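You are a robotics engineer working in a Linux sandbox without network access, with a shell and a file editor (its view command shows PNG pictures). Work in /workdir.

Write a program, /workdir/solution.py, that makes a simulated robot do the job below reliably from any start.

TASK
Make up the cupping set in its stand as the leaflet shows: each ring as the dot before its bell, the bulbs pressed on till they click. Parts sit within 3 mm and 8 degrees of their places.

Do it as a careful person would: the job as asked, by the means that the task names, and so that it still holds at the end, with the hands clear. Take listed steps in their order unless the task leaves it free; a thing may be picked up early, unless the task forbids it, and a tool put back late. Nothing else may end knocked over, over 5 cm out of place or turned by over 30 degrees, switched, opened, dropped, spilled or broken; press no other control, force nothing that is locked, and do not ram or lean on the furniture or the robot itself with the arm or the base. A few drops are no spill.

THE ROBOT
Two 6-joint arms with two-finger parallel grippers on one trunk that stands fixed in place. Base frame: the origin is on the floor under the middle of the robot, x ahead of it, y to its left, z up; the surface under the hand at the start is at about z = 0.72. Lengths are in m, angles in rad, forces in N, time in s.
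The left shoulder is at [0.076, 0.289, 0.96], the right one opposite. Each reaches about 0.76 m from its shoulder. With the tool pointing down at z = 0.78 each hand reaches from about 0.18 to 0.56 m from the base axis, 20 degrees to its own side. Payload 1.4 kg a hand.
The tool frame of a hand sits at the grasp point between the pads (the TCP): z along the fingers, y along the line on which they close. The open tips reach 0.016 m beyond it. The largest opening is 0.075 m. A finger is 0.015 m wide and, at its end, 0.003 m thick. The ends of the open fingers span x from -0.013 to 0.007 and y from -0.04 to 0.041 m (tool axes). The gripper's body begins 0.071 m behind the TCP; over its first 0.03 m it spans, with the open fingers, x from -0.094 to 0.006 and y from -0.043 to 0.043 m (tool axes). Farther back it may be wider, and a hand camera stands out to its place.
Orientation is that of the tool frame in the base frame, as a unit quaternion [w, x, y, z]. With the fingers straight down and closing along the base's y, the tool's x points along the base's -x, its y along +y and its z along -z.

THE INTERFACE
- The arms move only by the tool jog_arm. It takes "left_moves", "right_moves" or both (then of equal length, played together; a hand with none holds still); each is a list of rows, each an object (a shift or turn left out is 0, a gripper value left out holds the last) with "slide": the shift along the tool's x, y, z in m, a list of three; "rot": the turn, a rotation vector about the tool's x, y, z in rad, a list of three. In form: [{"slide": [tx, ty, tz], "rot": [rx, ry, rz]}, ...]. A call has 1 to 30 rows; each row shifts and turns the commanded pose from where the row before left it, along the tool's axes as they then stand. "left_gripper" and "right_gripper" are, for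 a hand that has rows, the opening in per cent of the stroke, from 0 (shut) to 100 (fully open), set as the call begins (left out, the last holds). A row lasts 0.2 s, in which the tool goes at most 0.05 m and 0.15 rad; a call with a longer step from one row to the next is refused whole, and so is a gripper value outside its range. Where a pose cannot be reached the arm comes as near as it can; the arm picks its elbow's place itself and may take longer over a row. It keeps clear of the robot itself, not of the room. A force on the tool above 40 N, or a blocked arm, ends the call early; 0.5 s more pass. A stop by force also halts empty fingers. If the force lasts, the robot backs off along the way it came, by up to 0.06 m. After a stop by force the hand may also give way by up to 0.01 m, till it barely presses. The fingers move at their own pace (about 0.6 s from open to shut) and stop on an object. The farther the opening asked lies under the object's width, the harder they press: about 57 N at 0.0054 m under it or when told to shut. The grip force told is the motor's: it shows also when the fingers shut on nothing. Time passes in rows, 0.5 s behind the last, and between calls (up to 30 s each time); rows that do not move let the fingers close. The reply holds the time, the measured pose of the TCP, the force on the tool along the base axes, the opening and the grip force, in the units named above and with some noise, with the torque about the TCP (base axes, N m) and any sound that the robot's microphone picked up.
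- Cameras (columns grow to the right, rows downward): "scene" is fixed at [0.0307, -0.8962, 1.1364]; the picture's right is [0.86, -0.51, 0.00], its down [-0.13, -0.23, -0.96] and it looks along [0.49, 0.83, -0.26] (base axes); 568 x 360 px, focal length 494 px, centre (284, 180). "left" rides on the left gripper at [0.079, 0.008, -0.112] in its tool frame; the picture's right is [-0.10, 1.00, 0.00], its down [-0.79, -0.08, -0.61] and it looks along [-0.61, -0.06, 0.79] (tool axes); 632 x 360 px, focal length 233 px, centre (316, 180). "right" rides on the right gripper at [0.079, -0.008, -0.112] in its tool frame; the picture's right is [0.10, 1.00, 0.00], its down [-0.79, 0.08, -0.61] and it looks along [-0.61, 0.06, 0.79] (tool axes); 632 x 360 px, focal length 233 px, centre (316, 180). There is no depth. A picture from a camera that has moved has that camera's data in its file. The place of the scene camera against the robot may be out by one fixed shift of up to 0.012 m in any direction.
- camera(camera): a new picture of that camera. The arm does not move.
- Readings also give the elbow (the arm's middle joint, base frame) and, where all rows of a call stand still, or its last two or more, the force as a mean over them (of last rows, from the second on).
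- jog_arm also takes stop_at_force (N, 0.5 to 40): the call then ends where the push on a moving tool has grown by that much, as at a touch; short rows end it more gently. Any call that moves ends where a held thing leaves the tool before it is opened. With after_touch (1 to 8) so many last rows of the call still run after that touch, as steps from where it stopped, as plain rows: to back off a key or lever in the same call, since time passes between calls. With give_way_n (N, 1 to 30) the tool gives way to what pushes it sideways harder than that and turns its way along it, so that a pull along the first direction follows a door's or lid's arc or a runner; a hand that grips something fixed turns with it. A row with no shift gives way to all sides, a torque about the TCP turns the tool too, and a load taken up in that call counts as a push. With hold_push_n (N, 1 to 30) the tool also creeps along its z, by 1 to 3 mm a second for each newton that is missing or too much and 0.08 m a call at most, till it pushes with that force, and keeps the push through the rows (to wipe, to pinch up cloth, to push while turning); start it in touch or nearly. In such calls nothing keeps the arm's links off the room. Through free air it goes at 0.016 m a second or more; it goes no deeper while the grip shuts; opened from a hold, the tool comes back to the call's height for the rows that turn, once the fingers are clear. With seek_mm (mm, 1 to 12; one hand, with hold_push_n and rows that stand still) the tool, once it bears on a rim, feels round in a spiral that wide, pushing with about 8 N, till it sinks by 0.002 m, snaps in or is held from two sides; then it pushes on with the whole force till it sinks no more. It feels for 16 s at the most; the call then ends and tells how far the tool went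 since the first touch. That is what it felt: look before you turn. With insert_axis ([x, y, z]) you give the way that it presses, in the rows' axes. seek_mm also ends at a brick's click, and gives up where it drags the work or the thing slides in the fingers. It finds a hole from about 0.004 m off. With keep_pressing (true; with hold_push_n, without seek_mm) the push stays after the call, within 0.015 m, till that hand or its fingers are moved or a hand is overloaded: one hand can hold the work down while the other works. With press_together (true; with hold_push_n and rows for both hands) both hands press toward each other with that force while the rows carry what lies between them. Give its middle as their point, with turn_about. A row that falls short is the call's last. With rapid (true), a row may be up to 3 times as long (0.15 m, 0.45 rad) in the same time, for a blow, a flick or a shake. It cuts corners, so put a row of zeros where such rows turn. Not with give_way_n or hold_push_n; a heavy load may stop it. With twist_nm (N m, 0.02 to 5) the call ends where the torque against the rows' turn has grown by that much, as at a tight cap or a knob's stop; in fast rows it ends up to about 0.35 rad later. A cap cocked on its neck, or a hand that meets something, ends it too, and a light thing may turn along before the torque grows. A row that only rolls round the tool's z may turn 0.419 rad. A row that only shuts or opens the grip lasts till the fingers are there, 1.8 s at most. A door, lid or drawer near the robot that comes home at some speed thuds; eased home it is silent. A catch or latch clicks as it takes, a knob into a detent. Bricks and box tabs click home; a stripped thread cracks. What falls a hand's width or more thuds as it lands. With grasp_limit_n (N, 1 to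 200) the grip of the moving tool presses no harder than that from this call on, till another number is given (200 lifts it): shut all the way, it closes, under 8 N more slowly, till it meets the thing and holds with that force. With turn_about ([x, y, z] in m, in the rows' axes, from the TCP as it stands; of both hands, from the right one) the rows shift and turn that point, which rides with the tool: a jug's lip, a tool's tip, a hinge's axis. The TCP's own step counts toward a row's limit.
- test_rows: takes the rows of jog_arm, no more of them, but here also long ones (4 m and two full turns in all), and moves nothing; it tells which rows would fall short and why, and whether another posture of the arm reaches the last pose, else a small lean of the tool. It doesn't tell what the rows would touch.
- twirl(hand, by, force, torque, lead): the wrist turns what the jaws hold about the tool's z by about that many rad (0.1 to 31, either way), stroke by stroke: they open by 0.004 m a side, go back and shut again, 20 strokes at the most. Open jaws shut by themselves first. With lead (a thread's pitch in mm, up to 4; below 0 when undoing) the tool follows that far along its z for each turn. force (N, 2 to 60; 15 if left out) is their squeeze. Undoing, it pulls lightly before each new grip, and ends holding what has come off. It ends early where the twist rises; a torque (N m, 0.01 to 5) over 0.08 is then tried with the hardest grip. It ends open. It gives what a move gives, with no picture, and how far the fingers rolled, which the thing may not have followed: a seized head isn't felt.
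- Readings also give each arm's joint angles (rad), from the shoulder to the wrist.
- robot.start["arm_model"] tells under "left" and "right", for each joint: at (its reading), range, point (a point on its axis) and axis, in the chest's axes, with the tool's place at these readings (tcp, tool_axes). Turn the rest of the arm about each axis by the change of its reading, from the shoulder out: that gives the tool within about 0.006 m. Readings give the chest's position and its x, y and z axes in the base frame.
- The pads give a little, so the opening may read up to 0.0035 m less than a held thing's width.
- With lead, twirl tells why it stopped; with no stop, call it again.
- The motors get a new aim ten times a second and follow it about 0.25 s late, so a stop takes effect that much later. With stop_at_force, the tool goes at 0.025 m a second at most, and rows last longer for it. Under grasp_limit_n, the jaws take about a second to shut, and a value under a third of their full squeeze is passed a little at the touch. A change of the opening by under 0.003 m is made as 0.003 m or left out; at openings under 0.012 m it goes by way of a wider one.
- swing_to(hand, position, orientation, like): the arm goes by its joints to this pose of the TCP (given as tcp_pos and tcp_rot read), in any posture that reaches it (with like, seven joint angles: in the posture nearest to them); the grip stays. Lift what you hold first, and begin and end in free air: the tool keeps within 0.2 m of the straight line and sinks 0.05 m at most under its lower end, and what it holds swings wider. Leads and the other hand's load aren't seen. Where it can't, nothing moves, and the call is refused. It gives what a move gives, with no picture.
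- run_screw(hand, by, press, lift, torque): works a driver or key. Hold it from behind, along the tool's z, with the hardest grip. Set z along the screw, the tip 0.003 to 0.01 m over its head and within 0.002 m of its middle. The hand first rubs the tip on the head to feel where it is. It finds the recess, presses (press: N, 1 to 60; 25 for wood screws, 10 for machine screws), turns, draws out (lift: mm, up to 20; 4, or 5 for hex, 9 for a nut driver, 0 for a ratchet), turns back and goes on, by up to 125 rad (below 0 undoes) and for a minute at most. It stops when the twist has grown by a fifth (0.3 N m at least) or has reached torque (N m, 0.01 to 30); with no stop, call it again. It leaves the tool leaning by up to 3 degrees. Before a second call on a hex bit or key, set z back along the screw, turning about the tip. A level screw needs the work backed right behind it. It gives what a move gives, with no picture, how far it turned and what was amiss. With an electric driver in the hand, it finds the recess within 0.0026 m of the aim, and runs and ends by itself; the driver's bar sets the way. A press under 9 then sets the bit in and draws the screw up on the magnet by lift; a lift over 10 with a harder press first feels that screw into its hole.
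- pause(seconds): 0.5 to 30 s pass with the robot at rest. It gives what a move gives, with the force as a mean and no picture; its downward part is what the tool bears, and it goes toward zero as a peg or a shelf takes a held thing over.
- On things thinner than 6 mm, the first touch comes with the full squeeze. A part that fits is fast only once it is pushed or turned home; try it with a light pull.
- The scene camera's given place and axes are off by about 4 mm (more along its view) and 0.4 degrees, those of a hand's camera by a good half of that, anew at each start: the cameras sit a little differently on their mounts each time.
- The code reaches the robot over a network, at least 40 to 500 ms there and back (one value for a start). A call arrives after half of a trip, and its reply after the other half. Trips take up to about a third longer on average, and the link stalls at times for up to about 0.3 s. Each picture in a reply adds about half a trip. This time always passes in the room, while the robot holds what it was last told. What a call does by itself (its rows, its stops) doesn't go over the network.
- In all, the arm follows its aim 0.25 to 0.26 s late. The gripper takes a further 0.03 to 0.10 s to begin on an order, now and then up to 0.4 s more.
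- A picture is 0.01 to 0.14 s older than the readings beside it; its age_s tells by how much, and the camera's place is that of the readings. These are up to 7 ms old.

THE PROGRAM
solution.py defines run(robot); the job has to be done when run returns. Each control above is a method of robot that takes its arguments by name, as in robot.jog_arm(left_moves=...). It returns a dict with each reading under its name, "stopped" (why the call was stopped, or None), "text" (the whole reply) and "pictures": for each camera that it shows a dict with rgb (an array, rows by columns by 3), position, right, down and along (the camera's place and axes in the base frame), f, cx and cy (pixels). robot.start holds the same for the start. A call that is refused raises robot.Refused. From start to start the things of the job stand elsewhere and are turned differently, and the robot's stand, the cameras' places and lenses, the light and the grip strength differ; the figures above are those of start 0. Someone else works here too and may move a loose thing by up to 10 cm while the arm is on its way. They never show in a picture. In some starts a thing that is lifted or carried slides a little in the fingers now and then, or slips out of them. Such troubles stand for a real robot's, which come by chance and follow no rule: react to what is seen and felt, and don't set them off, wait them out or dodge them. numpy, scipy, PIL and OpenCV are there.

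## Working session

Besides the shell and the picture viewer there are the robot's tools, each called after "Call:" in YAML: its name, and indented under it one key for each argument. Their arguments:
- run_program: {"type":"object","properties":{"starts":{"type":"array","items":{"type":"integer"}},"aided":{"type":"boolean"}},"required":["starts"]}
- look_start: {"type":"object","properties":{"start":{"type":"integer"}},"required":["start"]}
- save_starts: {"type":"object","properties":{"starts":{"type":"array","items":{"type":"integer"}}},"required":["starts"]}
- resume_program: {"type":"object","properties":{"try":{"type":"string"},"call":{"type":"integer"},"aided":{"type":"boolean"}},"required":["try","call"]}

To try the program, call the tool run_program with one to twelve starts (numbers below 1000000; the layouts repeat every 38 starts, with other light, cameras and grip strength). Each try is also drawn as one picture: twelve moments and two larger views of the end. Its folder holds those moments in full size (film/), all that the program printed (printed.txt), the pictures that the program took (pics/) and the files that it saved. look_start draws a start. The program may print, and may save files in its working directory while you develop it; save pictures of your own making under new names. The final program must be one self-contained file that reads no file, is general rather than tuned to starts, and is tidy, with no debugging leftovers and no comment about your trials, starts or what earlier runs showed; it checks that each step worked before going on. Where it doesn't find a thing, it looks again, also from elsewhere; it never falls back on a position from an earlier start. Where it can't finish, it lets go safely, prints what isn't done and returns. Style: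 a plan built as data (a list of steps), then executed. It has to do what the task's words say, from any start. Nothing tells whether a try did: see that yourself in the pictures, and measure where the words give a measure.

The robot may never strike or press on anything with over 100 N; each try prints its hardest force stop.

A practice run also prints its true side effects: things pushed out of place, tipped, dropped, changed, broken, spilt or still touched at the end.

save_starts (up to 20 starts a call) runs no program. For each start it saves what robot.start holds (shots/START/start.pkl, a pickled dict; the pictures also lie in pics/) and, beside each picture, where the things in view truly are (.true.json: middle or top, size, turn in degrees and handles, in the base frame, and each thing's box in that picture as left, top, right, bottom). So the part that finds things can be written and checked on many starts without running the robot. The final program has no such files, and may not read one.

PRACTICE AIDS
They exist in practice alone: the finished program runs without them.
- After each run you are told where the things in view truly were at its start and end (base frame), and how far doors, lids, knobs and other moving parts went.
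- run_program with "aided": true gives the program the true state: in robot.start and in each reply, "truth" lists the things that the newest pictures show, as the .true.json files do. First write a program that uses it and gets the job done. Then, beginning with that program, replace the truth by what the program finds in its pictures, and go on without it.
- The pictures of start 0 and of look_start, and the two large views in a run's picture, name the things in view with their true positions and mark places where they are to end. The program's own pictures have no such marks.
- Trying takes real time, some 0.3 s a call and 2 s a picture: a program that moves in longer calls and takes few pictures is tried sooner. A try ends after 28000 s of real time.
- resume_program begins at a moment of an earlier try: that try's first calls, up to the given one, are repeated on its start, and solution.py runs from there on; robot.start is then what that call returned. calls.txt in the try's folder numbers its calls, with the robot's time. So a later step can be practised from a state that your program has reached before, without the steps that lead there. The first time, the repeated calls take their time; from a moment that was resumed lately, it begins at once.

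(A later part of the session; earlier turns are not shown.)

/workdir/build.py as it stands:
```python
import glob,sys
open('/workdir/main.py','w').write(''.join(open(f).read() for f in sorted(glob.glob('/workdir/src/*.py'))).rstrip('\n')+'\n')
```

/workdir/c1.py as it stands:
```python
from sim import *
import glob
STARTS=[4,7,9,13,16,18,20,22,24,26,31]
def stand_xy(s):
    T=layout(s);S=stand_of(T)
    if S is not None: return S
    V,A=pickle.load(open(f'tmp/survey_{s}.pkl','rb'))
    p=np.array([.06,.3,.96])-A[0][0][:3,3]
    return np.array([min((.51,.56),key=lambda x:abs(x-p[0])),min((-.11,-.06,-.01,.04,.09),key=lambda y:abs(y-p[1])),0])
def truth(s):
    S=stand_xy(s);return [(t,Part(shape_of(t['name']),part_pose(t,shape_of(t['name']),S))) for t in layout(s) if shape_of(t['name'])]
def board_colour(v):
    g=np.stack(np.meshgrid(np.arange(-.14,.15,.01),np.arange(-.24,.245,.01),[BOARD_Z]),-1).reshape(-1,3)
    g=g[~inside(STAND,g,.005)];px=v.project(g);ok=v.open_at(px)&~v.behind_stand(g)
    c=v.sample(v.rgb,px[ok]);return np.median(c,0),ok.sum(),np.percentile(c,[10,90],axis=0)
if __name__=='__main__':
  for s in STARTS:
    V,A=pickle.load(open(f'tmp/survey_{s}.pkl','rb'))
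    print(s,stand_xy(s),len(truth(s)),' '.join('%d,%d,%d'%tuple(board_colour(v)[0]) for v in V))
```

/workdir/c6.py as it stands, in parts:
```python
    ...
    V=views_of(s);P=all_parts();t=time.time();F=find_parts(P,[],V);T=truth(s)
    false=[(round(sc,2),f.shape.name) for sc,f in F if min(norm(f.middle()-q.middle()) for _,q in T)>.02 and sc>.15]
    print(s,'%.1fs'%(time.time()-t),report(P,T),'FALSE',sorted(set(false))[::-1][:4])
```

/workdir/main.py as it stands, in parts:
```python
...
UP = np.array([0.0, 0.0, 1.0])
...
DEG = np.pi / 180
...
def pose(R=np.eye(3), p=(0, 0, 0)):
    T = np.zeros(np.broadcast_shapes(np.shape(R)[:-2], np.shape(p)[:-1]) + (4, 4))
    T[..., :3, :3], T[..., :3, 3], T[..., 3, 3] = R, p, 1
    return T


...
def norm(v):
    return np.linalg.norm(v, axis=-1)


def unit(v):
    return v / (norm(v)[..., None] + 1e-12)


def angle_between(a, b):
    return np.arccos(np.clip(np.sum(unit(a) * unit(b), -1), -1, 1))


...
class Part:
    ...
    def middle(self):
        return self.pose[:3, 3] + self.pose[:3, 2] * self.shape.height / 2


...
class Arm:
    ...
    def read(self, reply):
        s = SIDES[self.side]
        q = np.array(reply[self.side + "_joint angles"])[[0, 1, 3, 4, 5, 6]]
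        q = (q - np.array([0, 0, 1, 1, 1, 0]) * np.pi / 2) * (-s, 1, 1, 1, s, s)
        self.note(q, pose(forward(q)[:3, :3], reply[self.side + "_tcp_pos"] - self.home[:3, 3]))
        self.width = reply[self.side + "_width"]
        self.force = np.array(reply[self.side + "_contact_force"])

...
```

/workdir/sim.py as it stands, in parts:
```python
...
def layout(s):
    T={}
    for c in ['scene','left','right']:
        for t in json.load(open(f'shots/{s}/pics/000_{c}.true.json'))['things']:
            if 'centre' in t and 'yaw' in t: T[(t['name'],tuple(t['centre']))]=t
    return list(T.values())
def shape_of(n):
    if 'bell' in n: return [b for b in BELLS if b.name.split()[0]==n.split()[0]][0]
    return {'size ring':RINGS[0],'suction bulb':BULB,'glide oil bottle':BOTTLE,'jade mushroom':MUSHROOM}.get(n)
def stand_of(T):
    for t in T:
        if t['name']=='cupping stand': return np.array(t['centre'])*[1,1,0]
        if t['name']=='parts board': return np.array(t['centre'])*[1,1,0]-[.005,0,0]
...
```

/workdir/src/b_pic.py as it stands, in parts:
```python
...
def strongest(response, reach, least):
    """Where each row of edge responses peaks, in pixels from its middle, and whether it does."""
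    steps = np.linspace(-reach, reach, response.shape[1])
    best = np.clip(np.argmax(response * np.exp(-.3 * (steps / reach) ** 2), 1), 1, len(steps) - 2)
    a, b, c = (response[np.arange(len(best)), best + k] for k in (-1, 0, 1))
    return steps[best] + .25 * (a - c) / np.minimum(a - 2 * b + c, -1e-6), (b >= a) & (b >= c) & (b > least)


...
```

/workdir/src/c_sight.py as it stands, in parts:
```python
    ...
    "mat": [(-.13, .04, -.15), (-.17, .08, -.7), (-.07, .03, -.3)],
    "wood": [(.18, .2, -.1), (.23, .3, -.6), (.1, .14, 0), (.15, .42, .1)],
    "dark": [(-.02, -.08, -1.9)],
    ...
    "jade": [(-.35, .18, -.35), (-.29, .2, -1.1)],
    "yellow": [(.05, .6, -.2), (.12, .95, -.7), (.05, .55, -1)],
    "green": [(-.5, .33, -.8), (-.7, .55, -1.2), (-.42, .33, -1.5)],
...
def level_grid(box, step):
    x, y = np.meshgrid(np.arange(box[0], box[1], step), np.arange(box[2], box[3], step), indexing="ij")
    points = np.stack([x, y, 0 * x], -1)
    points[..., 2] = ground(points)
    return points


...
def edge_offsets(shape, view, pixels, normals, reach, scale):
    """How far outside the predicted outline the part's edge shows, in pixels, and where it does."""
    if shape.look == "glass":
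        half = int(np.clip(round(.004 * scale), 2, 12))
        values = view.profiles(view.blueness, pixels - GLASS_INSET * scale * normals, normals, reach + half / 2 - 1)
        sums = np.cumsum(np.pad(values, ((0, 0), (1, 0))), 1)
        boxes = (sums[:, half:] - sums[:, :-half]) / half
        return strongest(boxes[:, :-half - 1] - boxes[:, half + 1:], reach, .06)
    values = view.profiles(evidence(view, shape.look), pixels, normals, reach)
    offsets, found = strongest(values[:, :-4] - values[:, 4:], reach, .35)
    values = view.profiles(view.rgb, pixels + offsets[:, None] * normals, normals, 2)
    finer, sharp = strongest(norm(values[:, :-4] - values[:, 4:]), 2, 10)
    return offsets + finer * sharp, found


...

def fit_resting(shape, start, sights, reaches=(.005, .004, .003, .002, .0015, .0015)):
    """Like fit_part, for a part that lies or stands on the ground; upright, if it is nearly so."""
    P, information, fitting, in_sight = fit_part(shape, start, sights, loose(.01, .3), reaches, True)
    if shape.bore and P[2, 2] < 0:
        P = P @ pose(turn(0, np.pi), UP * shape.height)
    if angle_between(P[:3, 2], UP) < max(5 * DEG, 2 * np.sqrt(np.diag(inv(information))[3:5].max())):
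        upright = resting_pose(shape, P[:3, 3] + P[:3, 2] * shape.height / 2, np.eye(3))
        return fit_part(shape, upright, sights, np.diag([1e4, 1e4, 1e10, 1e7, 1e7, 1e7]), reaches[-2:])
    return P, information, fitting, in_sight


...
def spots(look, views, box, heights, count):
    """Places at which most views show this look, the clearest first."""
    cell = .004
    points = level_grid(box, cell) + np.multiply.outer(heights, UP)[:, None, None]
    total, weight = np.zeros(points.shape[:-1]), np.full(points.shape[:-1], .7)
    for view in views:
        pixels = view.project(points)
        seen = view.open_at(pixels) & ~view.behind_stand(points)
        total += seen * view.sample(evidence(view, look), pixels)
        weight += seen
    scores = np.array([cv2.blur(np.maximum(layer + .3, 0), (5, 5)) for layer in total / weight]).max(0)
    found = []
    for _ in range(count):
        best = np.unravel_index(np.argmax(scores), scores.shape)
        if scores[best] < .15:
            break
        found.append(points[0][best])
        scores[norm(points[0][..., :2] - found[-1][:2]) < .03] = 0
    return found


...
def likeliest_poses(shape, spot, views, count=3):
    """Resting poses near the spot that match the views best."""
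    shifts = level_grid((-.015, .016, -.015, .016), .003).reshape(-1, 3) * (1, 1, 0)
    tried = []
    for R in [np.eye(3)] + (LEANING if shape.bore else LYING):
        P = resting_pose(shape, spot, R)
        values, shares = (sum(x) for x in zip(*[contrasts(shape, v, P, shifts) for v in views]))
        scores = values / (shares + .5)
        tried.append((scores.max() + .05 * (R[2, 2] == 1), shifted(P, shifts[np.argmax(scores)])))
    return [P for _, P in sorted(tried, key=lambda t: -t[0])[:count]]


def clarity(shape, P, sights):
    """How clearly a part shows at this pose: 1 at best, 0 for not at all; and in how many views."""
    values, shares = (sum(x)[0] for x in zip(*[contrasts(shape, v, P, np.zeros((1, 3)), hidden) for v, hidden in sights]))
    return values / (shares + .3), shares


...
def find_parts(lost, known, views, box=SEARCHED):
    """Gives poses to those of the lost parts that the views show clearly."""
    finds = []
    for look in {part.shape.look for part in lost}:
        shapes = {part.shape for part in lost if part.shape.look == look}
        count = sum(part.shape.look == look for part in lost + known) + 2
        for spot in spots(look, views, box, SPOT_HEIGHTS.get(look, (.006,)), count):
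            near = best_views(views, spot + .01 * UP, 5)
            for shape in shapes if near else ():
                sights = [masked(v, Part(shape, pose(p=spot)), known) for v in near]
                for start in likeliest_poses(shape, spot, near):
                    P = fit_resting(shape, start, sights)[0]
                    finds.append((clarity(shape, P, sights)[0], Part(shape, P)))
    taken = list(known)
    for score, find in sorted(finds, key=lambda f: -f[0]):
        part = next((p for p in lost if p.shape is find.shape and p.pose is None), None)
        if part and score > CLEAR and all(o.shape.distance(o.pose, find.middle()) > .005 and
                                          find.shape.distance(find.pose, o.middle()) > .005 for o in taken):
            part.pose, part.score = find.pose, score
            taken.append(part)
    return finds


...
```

View /workdir/tmp/a.png

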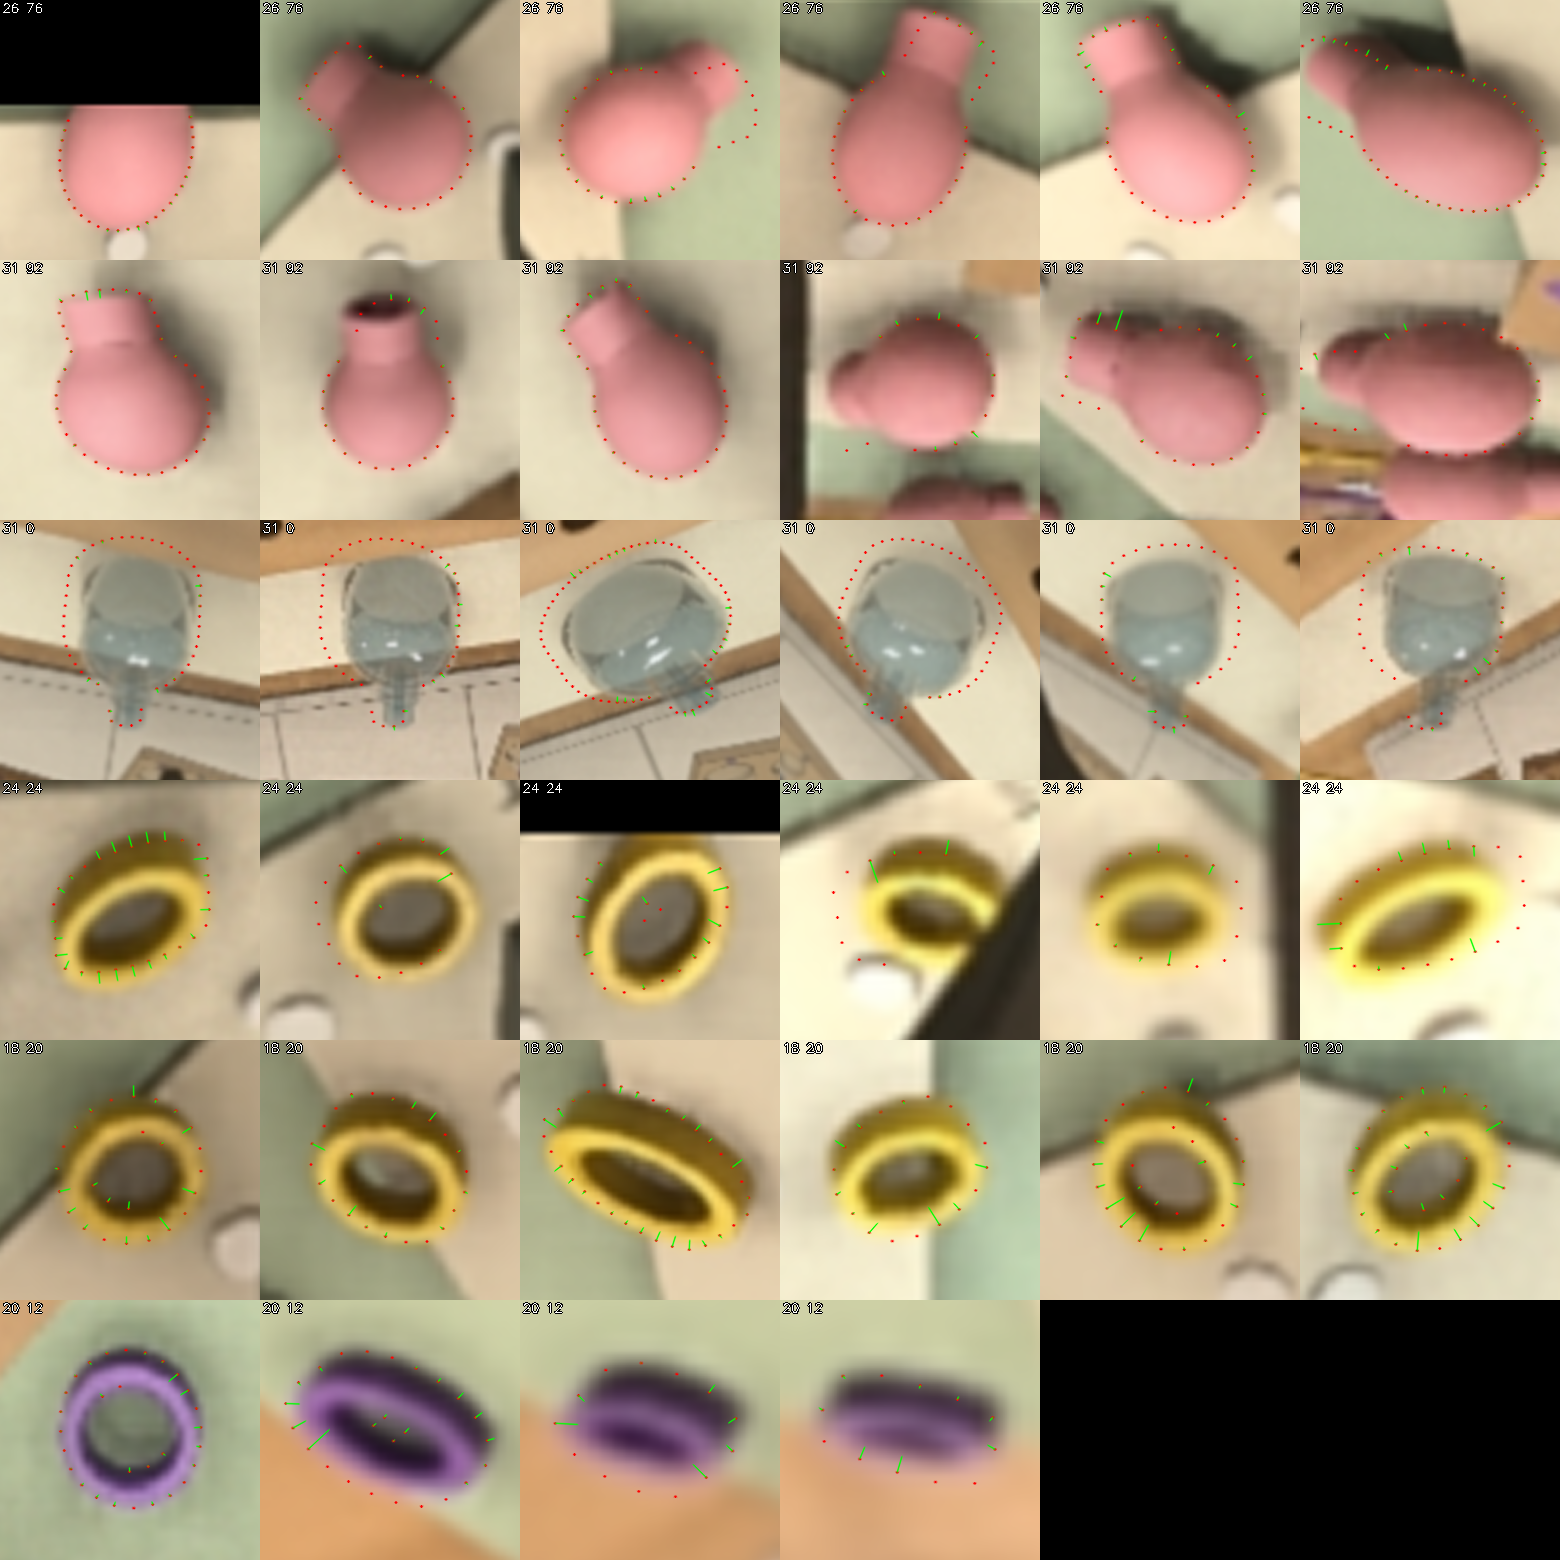

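```bash
cd /workdir && python3 - <<'E'
p='/workdir/src/c_sight.py';s=open(p).read()
s=s.replace('''    finer, sharp = strongest(norm(values[:, :-4] - values[:, 4:]), 2, 10)
    return offsets + finer * sharp, found
''','''    change = unit(values[:, -2] - values[:, 3])[:, None]
    finer, sharp = strongest(np.sum((values[:, 5:-1] - values[:, 1:-5]) * change, 2), 1.5, 10)
    return offsets + finer * sharp, found
''')
s=s.replace('''    shifts = level_grid((-.015, .016, -.015, .016), .003).reshape(-1, 3) * (1, 1, 0)
''','''    shifts = level_grid(np.repeat(spot[:2], 2) + (-.015, .016, -.015, .016), .003).reshape(-1, 3) - spot
''')
s=s.replace("reaches=(.005, .004, .003, .002, .0015, .0015)","reaches=(.008, .006, .005, .004, .003, .003, .002, .0015)")
s=s.replace('''    "yellow": [(.05, .6, -.2), (.12, .95, -.7), (.05, .55, -1)],''','''    "yellow": [(.05, .6, -.2), (.12, .95, -.7), (.05, .55, -1), (-.05, .4, 0), (.12, .7, -1.6)],''')
s=s.replace('''(.1, .14, 0), (.15, .42, .1)],''','''(.1, .14, 0), (.07, .22, .1)],''')
s=s.replace('''                    P = fit_resting(shape, start, sights)[0]
                    finds.append((clarity(shape, P, sights)[0], Part(shape, P)))
''','''                    P, _, fitting, in_sight = fit_resting(shape, start, sights)
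                    finds.append(((clarity(shape, P, sights)[0] + fitting / (in_sight + 5)) / 2, Part(shape, P)))
''')
open(p,'w').write(s)
p='/workdir/c6.py';s=open(p).read()
s=s.replace("(round(sc,2),f.shape.name)","'%.2f %s %.2f %.2f t%d'%(sc,f.shape.name[:4],*f.middle()[:2],angle_between(f.pose[:3,2],UP)/DEG)").replace('[::-1][:4]','[::-1][:3]')
open(p,'w').write(s)
E
python3 build.py; (python3 c6.py 4 7 9 13 16 18 > tmp/o1 & python3 c6.py 20 22 24 26 31 > tmp/o2; wait); cat tmp/o1 tmp/o2
```

```text
4 10.2s oil  0.44(1.8,0.1,0.0|0/0) mushroom LOST tiny 0.41(0.3,0.4,-2.6|87/94) smal 0.30(-5.8,2.2,-20.6|80/0) medi 0.42(-15.0,2.3,-14.1|84/0) larg 0.46(-14.2,7.5,-11.6|71/0) yell 0.78(-0.1,0.1,0.0|0/0) gree 0.78(-0.1,-0.5,1.0|13/0) blue 0.77(-0.9,-0.8,0.2|29/28) purp 0.71(-0.8,-1.0,0.0|0/0) bulb 0.59(2.3,-0.7,-3.1|23/75) bulb 0.39(0.2,-0.3,-2.2|74/74) bulb 0.32(2.5,-6.5,-8.8|106/75) bulb 0.27(3.8,-2.9,0.5|0/0) FALSE ['0.44 yell -0.05 -0.35 t33', '0.43 purp -0.06 -0.39 t36', '0.43 larg -0.05 -0.20 t73']
7 10.4s oil  0.38(1.6,0.3,0.0|0/0) mush 0.40(3.2,-0.6,0.0|0/0) tiny 0.74(1.5,1.4,0.6|93/94) smal 0.43(18.5,0.5,-19.5|90/0) medi 0.36(-9.7,11.5,-14.5|86/0) larg 0.41(-13.7,8.3,-13.2|75/0) yell 0.52(0.2,0.6,1.5|89/30) gree 0.83(-0.3,-0.1,1.4|5/0) blue 0.57(-0.7,-0.4,0.7|31/0) purp 0.67(-0.4,-0.5,0.9|12/0) bulb 0.31(1.6,1.9,-8.3|93/74) bulb 0.22(0.1,-4.8,7.5|0/75) bulb LOST bulb LOST FALSE ['0.43 smal 0.13 0.16 t90', '0.42 yell -0.11 -0.33 t13', '0.42 purp -0.06 -0.39 t32']
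9 10.7s oil  0.47(1.1,0.8,0.0|0/0) mush 0.41(3.2,0.7,-0.0|0/0) tiny 0.47(0.9,0.5,-0.0|0/0) smal 0.48(84.3,-135.5,0.0|0/0) medi 0.27(-75.3,134.2,-12.9|77/0) larg 0.46(11.1,-6.5,-12.3|84/0) yell 0.75(-0.7,0.2,0.6|7/0) gree 0.78(-0.8,-0.5,0.0|0/0) blue 0.81(-1.0,0.4,0.0|0/0) purp 0.74(-0.0,-0.8,0.0|0/0) bulb 0.21(15.7,-3.5,-17.5|75/75) bulb LOST bulb LOST bulb LOST FALSE ['0.46 yell -0.05 -0.35 t37', '0.45 purp -0.05 -0.39 t33', '0.44 larg -0.01 -0.23 t74']
13 11.1s oil  0.38(1.9,0.9,0.0|0/0) mush 0.51(-0.4,-1.0,0.0|0/0) tiny 0.42(-0.6,2.2,-0.3|95/104) smal 0.41(20.0,3.0,-19.0|83/0) medi 0.38(20.3,0.3,-18.5|84/0) larg 0.46(-15.4,-1.4,-11.6|70/0) yell 0.75(0.1,0.5,0.0|0/0) gree 0.80(-0.7,-0.1,0.0|0/0) blue 0.79(-0.1,-0.6,0.5|8/0) purp 0.74(-0.7,-0.5,0.9|8/0) bulb 0.56(3.1,-3.1,-3.5|72/74) bulb 0.52(0.2,2.5,-2.1|83/75) bulb 0.45(1.7,-0.7,0.5|0/0) bulb 0.32(-0.3,0.0,-3.4|88/74) FALSE ['0.44 larg -0.05 -0.19 t73', '0.41 smal 0.13 0.17 t83', '0.41 larg -0.05 -0.21 t73']
16 11.2s oil  0.46(1.8,-1.1,0.0|0/0) mush 0.75(0.3,0.5,0.0|0/0) tiny 0.27(3.7,0.0,-5.5|79/100) smal 0.37(-4.0,4.5,-24.3|96/0) medi 0.65(-0.4,-0.7,0.0|0/0) larg 0.51(-14.4,7.3,-12.7|75/0) yell 0.72(-0.1,1.0,0.0|0/0) gree 0.83(-0.3,0.7,0.0|0/0) blue 0.66(-0.3,-0.5,-0.0|0/0) purp 0.77(-0.9,0.2,-0.0|0/0) bulb 0.87(-0.7,0.5,0.9|76/75) bulb 0.58(0.8,-1.2,0.5|0/0) bulb 0.26(5.3,-1.1,-7.8|74/75) bulb 0.25(16.9,-17.8,-21.7|106/113) FALSE ['0.51 larg -0.05 -0.19 t75', '0.48 purp -0.12 -0.37 t26', '0.48 larg -0.02 -0.21 t95']
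18 10.8s oil  0.38(0.8,-0.8,0.0|0/0) mush 0.43(1.5,1.8,0.0|0/0) tiny 0.47(-3.7,0.6,-1.0|0/7) smal 0.41(20.4,3.2,-17.6|80/0) medi 0.36(-12.3,8.1,-14.9|79/0) larg 0.47(-14.2,6.6,-13.0|74/0) yell 0.84(-0.6,0.1,0.0|0/0) gree 0.81(0.1,-0.6,0.0|0/0) blue 0.84(-0.2,0.1,0.0|0/0) purp 0.78(-0.8,-0.4,0.5|8/0) bulb 0.83(0.2,-0.8,0.5|0/0) bulb 0.75(0.2,-0.6,0.5|0/0) bulb 0.69(-2.8,3.6,-4.1|8/75) bulb 0.51(-0.1,7.6,-4.8|96/75) FALSE ['0.53 purp -0.06 -0.39 t40', '0.51 purp -0.06 -0.39 t39', '0.47 yell -0.06 -0.35 t36']
20 10.8s oil  0.49(1.3,0.1,0.0|0/0) mush 0.53(2.0,-0.5,-0.0|0/0) tiny 0.48(1.2,-0.7,-0.0|0/0) smal 0.53(1.3,0.3,-0.0|0/0) medi 0.46(13.1,-8.9,-14.9|84/0) larg 0.52(-17.5,4.6,-11.0|74/0) yell 0.78(-0.4,0.8,0.0|0/0) gree 0.84(-0.3,-0.7,0.0|0/0) blue 0.67(-0.8,-0.2,0.1|13/30) purp 0.66(-0.8,-0.6,1.3|15/0) bulb 0.68(0.7,0.2,-0.7|73/75) bulb 0.40(2.0,-0.6,0.5|0/0) bulb 0.40(3.3,-3.9,-4.7|86/75) bulb 0.36(7.0,1.0,-11.1|75/113) FALSE ['0.52 larg -0.04 -0.23 t74', '0.51 larg -0.01 -0.24 t100', '0.50 larg -0.04 -0.23 t73']
22 10.5s oil  0.39(1.0,-0.1,0.0|0/0) mush 0.40(2.6,-2.0,-0.0|0/0) tiny 0.54(-0.8,-0.5,-0.0|0/0) smal 0.67(-0.3,0.5,-0.0|0/0) medi 0.64(-0.6,0.1,0.0|0/0) larg 0.50(13.0,-5.2,-17.2|100/0) yell 0.69(-0.1,0.4,-0.2|8/0) gree 0.84(-0.4,-0.6,0.0|0/0) blue 0.74(-0.2,-0.4,0.0|0/0) purp 0.80(-0.3,-0.2,0.0|0/0) bulb 0.85(-0.2,-0.5,0.5|0/0) bulb 0.81(-0.4,-0.3,0.5|0/0) bulb 0.36(1.9,1.8,-6.8|83/74) bulb 0.31(4.9,3.0,-7.6|76/75) FALSE ['0.50 larg -0.02 -0.25 t100', '0.48 larg -0.02 -0.24 t103', '0.44 medi 0.14 0.12 t91']
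24 10.4s oil  0.32(2.0,0.2,0.0|0/0) mushroom LOST tiny 0.51(0.2,0.6,0.3|98/104) smal 0.40(3.0,-2.3,-0.0|0/0) medi 0.42(0.6,-0.8,-0.0|0/0) larg 0.40(-15.5,1.0,-14.6|73/0) yell 0.69(0.1,0.3,-0.0|0/0) gree 0.79(-0.4,0.1,0.0|0/0) blue 0.73(-0.4,0.4,0.0|0/0) purp 0.72(0.1,0.2,0.0|0/0) bulb 0.76(0.1,-0.2,0.5|0/0) bulb 0.71(1.1,-1.1,0.4|80/74) bulb 0.41(3.4,-2.1,-5.2|93/75) bulb 0.27(4.2,-2.4,-14.5|102/74) FALSE ['0.42 purp -0.05 -0.39 t30', '0.40 larg -0.05 -0.20 t73', '0.39 purp -0.12 -0.37 t32']
26 11.0s oil  0.21(-0.8,-0.4,-0.0|0/0) mush 0.28(17.7,11.5,-16.1|75/0) tiny 0.62(-0.3,0.7,-0.0|0/0) smal 0.59(1.3,-0.5,-0.0|0/0) medi 0.38(-13.4,-1.2,-15.8|84/0) larg 0.46(-14.1,9.9,-11.8|76/0) yell 0.81(-0.6,0.1,1.6|7/0) gree 0.84(-0.4,0.3,1.4|6/0) blue 0.71(-0.8,-0.1,1.3|7/0) purp 0.61(-0.7,-0.8,1.7|10/0) bulb 0.63(0.2,-0.8,-1.5|64/57) bulb 0.23(1.8,-4.8,-9.4|98/74) bulb LOST bulb LOST FALSE ['0.49 purp -0.12 -0.37 t43', '0.46 purp -0.05 -0.39 t40', '0.46 larg -0.04 -0.23 t76']
31 11.2s oil  0.44(0.8,-0.6,0.0|0/0) mush 0.73(0.4,-0.0,0.0|0/0) tiny 0.54(-0.8,1.6,-0.0|0/0) smal 0.61(0.1,0.5,-0.0|0/0) medi 0.41(-13.3,-7.3,-14.5|78/0) larg 0.46(-16.3,13.0,-10.7|76/16) yell 0.64(-1.1,0.5,2.4|15/0) gree 0.83(-1.0,-0.5,0.0|0/0) blue 0.81(-0.2,-0.5,0.0|0/0) purp 0.84(-0.3,0.2,-0.0|0/0) bulb 0.78(-0.9,-0.8,0.9|71/74) bulb 0.55(-0.1,-0.1,-0.8|76/75) bulb 0.31(1.7,-3.1,-9.4|78/75) bulb 0.30(7.5,-8.6,-14.7|115/74) FALSE ['0.48 purp -0.06 -0.39 t40', '0.46 yell -0.06 -0.35 t43', '0.46 larg -0.01 -0.25 t76']
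```

```bash
cd /workdir && sed -i 's/found.append(points\[0\]\[best\])/found.append(points[0][best] - heights[0] * UP)/' src/c_sight.py && python3 build.py; (python3 c6.py 4 7 9 13 16 18 > tmp/o1 & python3 c6.py 20 22 24 26 31 > tmp/o2; wait); cat tmp/o1 tmp/o2
```

```text
4 10.8s oil  0.44(1.6,-0.1,0.0|0/0) mush 0.52(0.7,0.5,-0.0|0/0) tiny 0.59(0.1,-0.7,0.9|90/94) smal 0.59(0.1,0.9,-0.0|0/0) medi 0.63(-0.5,-0.1,0.0|0/0) larg 0.62(-0.4,-0.7,-0.0|0/0) yell 0.78(-0.2,0.1,0.0|0/0) gree 0.72(0.0,-0.8,0.0|0/0) blue 0.76(-0.9,-0.8,0.2|28/28) purp 0.72(-0.8,-1.0,0.0|0/0) bulb 0.82(-0.7,-0.2,0.6|74/75) bulb 0.80(-0.2,0.6,0.5|73/74) bulb 0.79(-0.5,-0.3,0.9|74/75) bulb 0.68(0.1,-0.9,0.5|0/0) FALSE ['0.36 purp -0.06 -0.38 t36', '0.36 purp -0.06 -0.38 t24', '0.35 purp -0.12 -0.36 t29']
7 10.6s oil  0.37(1.3,0.1,0.0|0/0) mush 0.62(0.6,0.4,-0.0|0/0) tiny 0.76(1.5,1.2,0.5|94/94) smal 0.67(-0.4,0.4,-0.0|0/0) medi 0.61(-0.3,-0.4,-0.0|0/0) larg 0.51(-0.6,-0.2,-0.0|0/0) yell 0.85(-1.0,0.1,0.7|30/30) gree 0.83(-0.3,-0.1,1.3|5/0) blue 0.61(-1.0,-0.7,1.6|6/0) purp 0.59(-0.3,-0.7,0.0|0/0) bulb 0.79(-0.9,0.1,0.6|74/75) bulb 0.75(-0.5,-0.5,0.5|0/0) bulb 0.71(-0.4,-0.3,0.5|0/0) bulb 0.71(-0.4,1.0,0.7|72/74) FALSE ['0.39 yell -0.12 -0.32 t19', '0.39 purp -0.06 -0.38 t27', '0.36 yell -0.11 -0.33 t13']
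9 11.2s oil  0.45(1.2,0.8,0.0|0/0) mush 0.61(0.2,0.3,0.0|0/0) tiny 0.61(-0.6,0.1,0.0|0/0) smal 0.67(-0.3,0.5,0.0|0/0) medi 0.65(-0.3,-0.1,-0.0|0/0) larg 0.66(-0.8,-0.3,0.0|0/0) yell 0.73(-0.5,0.1,0.0|0/0) gree 0.77(-0.8,-0.5,0.0|0/0) blue 0.79(-1.0,0.3,0.0|0/0) purp 0.74(-0.0,-0.8,0.0|0/0) bulb 0.79(-0.0,0.0,0.7|73/75) bulb 0.78(-0.0,-0.5,0.5|0/0) bulb 0.78(0.3,-0.9,0.5|0/0) bulb 0.74(-0.7,0.8,1.6|70/74) FALSE ['0.40 purp -0.06 -0.38 t30', '0.40 purp -0.06 -0.38 t24', '0.40 larg 0.01 -0.25 t102']
13 11.5s oil  0.38(1.6,1.1,0.0|0/0) mush 0.60(1.0,0.2,-0.0|0/0) tiny 0.58(0.3,-0.0,-0.0|102/104) smal 0.63(-0.4,-0.4,-0.0|0/0) medi 0.67(-0.5,-0.3,0.0|0/0) larg 0.63(-0.5,-0.7,-0.0|0/0) yell 0.73(0.1,0.5,0.0|0/0) gree 0.80(-0.7,-0.1,0.0|0/0) blue 0.67(-0.1,-0.7,0.0|0/0) purp 0.71(-1.0,0.0,1.3|7/0) bulb 0.87(-0.6,0.4,0.6|74/75) bulb 0.83(-0.7,-0.2,1.4|71/74) bulb 0.74(-0.1,-0.2,0.5|0/0) bulb 0.72(-0.2,0.7,0.6|74/74) FALSE ['0.42 purp -0.06 -0.38 t27', '0.41 purp -0.06 -0.38 t29', '0.36 smal 0.15 -0.17 t101']
16 11.5s oil  0.45(1.6,-1.0,0.0|0/0) mush 0.72(0.3,0.6,0.0|0/0) tiny 0.57(-0.7,-0.4,0.7|100/100) smal 0.67(0.2,-0.0,-0.0|0/0) medi 0.65(-0.6,-0.6,0.0|0/0) larg 0.68(-0.9,-0.3,0.0|0/0) yell 0.74(-0.1,1.1,0.0|0/0) gree 0.83(-0.2,0.7,0.0|0/0) blue 0.68(-0.3,-0.6,0.0|0/0) purp 0.79(-0.9,0.2,-0.0|0/0) bulb 0.88(-0.7,0.4,0.9|75/75) bulb 0.86(-0.5,0.8,0.7|74/75) bulb 0.84(-0.6,-0.4,0.9|113/113) bulb 0.82(-0.1,-0.5,0.5|0/0) FALSE ['0.44 medi 0.15 -0.15 t93', '0.43 tiny 0.15 0.08 t95', '0.42 purp -0.12 -0.36 t25']
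18 11.1s oil  0.36(0.6,-0.8,0.0|0/0) mush 0.66(0.1,0.0,0.0|0/0) tiny 0.52(-2.2,-0.7,-1.0|0/7) smal 0.67(0.0,0.5,0.0|0/0) medi 0.67(-0.8,-0.3,-0.0|0/0) larg 0.65(-0.8,-0.5,-0.0|0/0) yell 0.83(-0.7,0.1,0.0|0/0) gree 0.81(0.1,-0.6,0.0|0/0) blue 0.84(-0.2,0.1,0.0|0/0) purp 0.72(-0.7,-0.4,0.0|0/0) bulb 0.82(0.3,-0.8,0.5|0/0) bulb 0.82(-1.1,1.0,0.6|74/75) bulb 0.81(-0.9,-0.3,0.4|74/75) bulb 0.74(0.2,-0.6,0.5|0/0) FALSE ['0.51 purp -0.06 -0.38 t39', '0.42 yell -0.06 -0.34 t36', '0.41 yell -0.06 -0.34 t37']
20 11.3s oil  0.47(1.3,0.1,0.0|0/0) mush 0.64(0.7,-0.1,0.0|0/0) tiny 0.56(-0.6,0.3,-0.0|0/0) smal 0.63(-0.2,0.5,-0.0|0/0) medi 0.59(-0.8,0.2,0.0|0/0) larg 0.62(-1.1,-0.7,0.0|0/0) yell 0.78(-0.4,0.8,0.0|0/0) gree 0.83(-0.3,-0.7,0.0|0/0) blue 0.77(-1.0,-0.0,0.5|31/30) purp 0.50(-0.8,-1.2,2.4|12/0) bulb 0.89(0.1,0.4,0.8|73/75) bulb 0.83(-0.7,0.7,0.7|111/113) bulb 0.81(-0.2,-0.5,0.5|0/0) bulb 0.70(-0.9,-0.6,1.0|77/75) FALSE ['0.40 purp -0.06 -0.38 t29', '0.38 purp -0.06 -0.38 t30', '0.32 medi -0.05 -0.23 t72']
22 10.9s oil  0.38(1.1,-0.2,0.0|0/0) mush 0.70(0.2,-0.4,0.0|0/0) tiny 0.59(-0.1,0.1,-0.0|0/0) smal 0.67(-0.4,0.5,-0.0|0/0) medi 0.64(-0.6,0.1,0.0|0/0) larg 0.65(-1.0,-0.4,0.0|0/0) yell 0.66(-0.0,0.2,0.0|0/0) gree 0.84(-0.4,-0.6,0.0|0/0) blue 0.74(-0.2,-0.4,0.0|0/0) purp 0.79(-0.3,-0.3,0.0|0/0) bulb 0.88(-0.2,-0.5,0.5|0/0) bulb 0.84(0.1,0.1,0.5|74/75) bulb 0.81(-0.4,-0.3,0.5|0/0) bulb 0.69(0.1,0.4,0.2|72/74) FALSE ['0.41 medi -0.02 -0.25 t104', '0.41 larg -0.03 -0.25 t107', '0.39 purp -0.06 -0.38 t32']
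24 10.8s oil  0.31(1.9,0.1,0.0|0/0) mush 0.60(0.7,-1.0,0.0|0/0) tiny 0.60(0.3,-0.2,-0.2|105/104) smal 0.61(-0.3,0.2,-0.0|0/0) medi 0.53(-0.7,-0.3,-0.0|0/0) larg 0.55(-1.3,-0.6,0.0|0/0) yell 0.71(0.3,0.4,0.0|0/0) gree 0.80(-0.4,0.0,0.0|0/0) blue 0.74(-0.4,0.4,0.0|0/0) purp 0.74(0.1,0.4,0.0|0/0) bulb 0.78(-0.1,-0.7,1.2|71/74) bulb 0.78(0.1,-0.2,0.5|0/0) bulb 0.77(-0.5,0.9,1.0|72/75) bulb 0.73(-0.2,-0.3,1.0|72/74) FALSE ['0.45 purp -0.12 -0.36 t30', '0.44 purp -0.12 -0.36 t31', '0.44 purp -0.06 -0.38 t29']
26 11.1s oil  0.21(-0.9,-0.5,-0.0|0/0) mush 0.57(0.4,0.7,0.0|0/0) tiny 0.63(-0.4,0.7,0.0|0/0) smal 0.64(0.4,-0.4,-0.0|0/0) medi 0.66(-0.5,-0.3,-0.0|0/0) larg 0.62(-0.7,-0.3,-0.0|0/0) yell 0.82(-0.6,0.2,1.4|6/0) gree 0.84(-0.3,0.4,1.4|5/0) blue 0.72(-0.4,-0.4,1.2|5/0) purp 0.65(-0.1,-1.0,1.5|7/0) bulb 0.76(-0.6,-0.2,0.7|73/74) bulb 0.73(0.1,0.1,0.8|73/74) bulb 0.55(3.8,-5.1,2.2|75/57) bulb 0.52(-0.3,-0.1,0.5|0/0) FALSE ['0.46 purp -0.12 -0.36 t44', '0.38 purp -0.06 -0.38 t28', '0.38 larg -0.02 -0.25 t99']
31 11.2s oil  0.45(0.9,-0.4,0.0|0/0) mush 0.73(0.4,-0.0,0.0|0/0) tiny 0.67(-0.6,0.4,0.0|0/0) smal 0.63(-0.4,0.4,-0.0|0/0) medi 0.66(-0.9,0.2,0.0|0/0) larg 0.64(-0.4,-0.4,-0.5|15/16) yell 0.67(-0.6,0.4,0.0|0/0) gree 0.84(-1.0,-0.5,0.0|0/0) blue 0.81(-0.2,-0.5,0.0|0/0) purp 0.84(-0.3,0.2,-0.0|0/0) bulb 0.85(-1.0,-0.6,1.4|83/74) bulb 0.79(-1.4,-0.6,1.4|71/74) bulb 0.73(-0.4,1.3,1.2|82/75) bulb 0.71(-0.3,0.0,0.3|76/75) FALSE ['0.42 yell -0.12 -0.32 t29', '0.41 yell -0.12 -0.32 t28', '0.39 yell -0.06 -0.34 t43']
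```

```bash
cd /workdir && cat > p0.py <<'E'
from sim import *
for s in range(38):
    T=layout(s);S=stand_of(T)
    g=lambda k:[tuple(int(x*1000) for x in t['centre'][:2]) for t in T if k in t['name']]
    print(s,None if S is None else S[:2],len([t for t in T if shape_of(t['name'])]),'L',g('large'),'M',g('medium'),'S',g('small'),'T',g('tiny'),'B',g('bottle'),'J',g('jade'),g('dish'))
E
python3 p0.py
```

```text
0 [ 0.51 -0.06] 14 L [(478, -260)] M [(555, -260)] S [(547, 140)] T [(490, 116)] B [(613, -173)] J [(623, 72)] []
1 [0.51 0.09] 14 L [(478, -110)] M [(615, -94)] S [(651, 233)] T [(479, 261)] B [(632, -29)] J [(622, 122)] []
2 None 14 L [(528, -160)] M [(684, -28)] S [(697, 100)] T [(513, 208)] B [(605, -168)] J [(608, 237)] [(500, 475)]
3 None 14 L [(528, -160)] M [(671, 41)] S [(679, 123)] T [(525, 240)] B [(667, -47)] J [(652, 258)] []
4 None 14 L [(528, -310)] M [(657, -284)] S [(709, 107)] T [(518, 208)] B [(697, -190)] J [(684, -62)] [(500, 325)]
5 None 14 L [(558, -157)] M [(696, 81)] S [(597, 290)] T [(525, 290)] B [(699, -88)] J [(669, 249)] []
6 [ 0.51 -0.11] 14 L [(512, -308)] M [(636, -227)] S [(537, 69)] T [(475, 90)] B [(644, -84)] J [(621, 8)] []
7 [ 0.51 -0.06] 14 L [(485, -299)] M [(646, -189)] S [(626, 101)] T [(548, 263)] B [(640, -95)] J [(632, 29)] []
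8 [0.56 0.09] 14 L [(533, -159)] M [(623, -122)] S [(670, 86)] T [(554, 307)] B [(703, -92)] J [(688, 216)] []
9 None 14 L [(510, -343)] M [(636, -45)] S [(547, 90)] T [(494, 76)] B [(627, -170)] J [(631, 39)] []
10 None 14 L [(475, -234)] M [(570, -216)] S [(651, 13)] T [(493, 175)] B [(637, -229)] J [(623, 162)] []
11 [ 0.51 -0.01] 14 L [(478, -210)] M [(634, -51)] S [(617, 23)] T [(520, 230)] B [(619, -120)] J [(614, 115)] []
12 [ 0.51 -0.01] 14 L [(478, -210)] M [(617, -122)] S [(618, -61)] T [(460, 168)] B [(555, -180)] J [(648, 60)] []
13 None 14 L [(528, -260)] M [(691, -234)] S [(675, 107)] T [(533, 254)] B [(708, -78)] J [(703, -18)] [(500, 375)]
14 None 14 L [(528, -210)] M [(605, -210)] S [(699, -115)] T [(544, 167)] B [(679, -4)] J [(684, 149)] []
15 [0.51 0.09] 14 L [(478, -110)] M [(555, -110)] S [(596, 307)] T [(463, 264)] B [(655, 63)] J [(638, -4)] []
16 None 14 L [(528, -310)] M [(699, -257)] S [(703, -25)] T [(487, 214)] B [(705, -319)] J [(645, 92)] [(500, 325)]
17 None 14 L [(513, -218)] M [(635, -19)] S [(623, 135)] T [(493, 219)] B [(578, -216)] J [(625, 74)] []
18 [ 0.56 -0.06] 14 L [(528, -260)] M [(605, -260)] S [(677, 100)] T [(461, -33)] B [(663, -267)] J [(669, -61)] []
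19 [ 0.56 -0.06] 14 L [(528, -260)] M [(682, -50)] S [(702, 28)] T [(512, 180)] B [(682, -137)] J [(702, 89)] []
20 None 14 L [(535, -193)] M [(688, 76)] S [(597, 240)] T [(530, 211)] B [(699, -110)] J [(690, 174)] [(500, 475)]
21 None 14 L [(478, -260)] M [(634, -238)] S [(649, 47)] T [(481, 118)] B [(643, -155)] J [(626, -30)] []
22 [0.51 0.09] 14 L [(481, -150)] M [(634, 220)] S [(547, 290)] T [(329, 143)] B [(617, -69)] J [(641, 138)] []
23 [ 0.51 -0.06] 14 L [(473, -290)] M [(581, -263)] S [(547, 140)] T [(520, 256)] B [(620, -95)] J [(653, -21)] []
24 None 14 L [(528, -110)] M [(605, -110)] S [(693, 142)] T [(515, 405)] B [(703, -128)] J [(700, 44)] []
25 [ 0.51 -0.06] 14 L [(478, -260)] M [(567, -246)] S [(646, -65)] T [(477, 155)] B [(640, -178)] J [(643, 84)] []
26 None 14 L [(531, -346)] M [(652, -329)] S [(672, 59)] T [(545, 136)] B [(682, -171)] J [(685, -97)] [(500, 325)]
27 [0.56 0.04] 14 L [(551, -205)] M [(684, 91)] S [(674, 183)] T [(525, 240)] B [(679, -25)] J [(646, 251)] []
28 None 14 L [(504, -231)] M [(629, -101)] S [(588, 173)] T [(496, 211)] B [(589, -210)] J [(621, 107)] []
29 None 14 L [(478, -210)] M [(646, -216)] S [(614, -32)] T [(469, 158)] B [(650, -92)] J [(648, 131)] []
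30 [0.51 0.09] 14 L [(478, -110)] M [(555, -110)] S [(585, 290)] T [(487, 304)] B [(622, 106)] J [(616, 165)] []
31 None 14 L [(568, -221)] M [(675, 3)] S [(602, 214)] T [(542, 230)] B [(641, -159)] J [(669, 152)] []
32 None 14 L [(568, -194)] M [(678, -5)] S [(682, 118)] T [(535, 211)] B [(673, -230)] J [(670, 190)] [(500, 425)]
33 None 14 L [(556, -307)] M [(697, -136)] S [(684, 17)] T [(538, 189)] B [(615, -227)] J [(693, -80)] []
34 None 14 L [(528, -260)] M [(696, -252)] S [(610, 153)] T [(517, 169)] B [(703, -182)] J [(687, -8)] []
35 [ 0.51 -0.06] 14 L [(478, -260)] M [(652, -239)] S [(627, 51)] T [(462, 258)] B [(642, -18)] J [(651, -139)] []
36 [ 0.51 -0.01] 14 L [(478, -227)] M [(590, -208)] S [(545, 160)] T [(491, 238)] B [(637, -50)] J [(629, 132)] []
37 None 14 L [(539, -206)] M [(683, -10)] S [(645, 260)] T [(525, 240)] B [(668, -130)] J [(689, 94)] []
```

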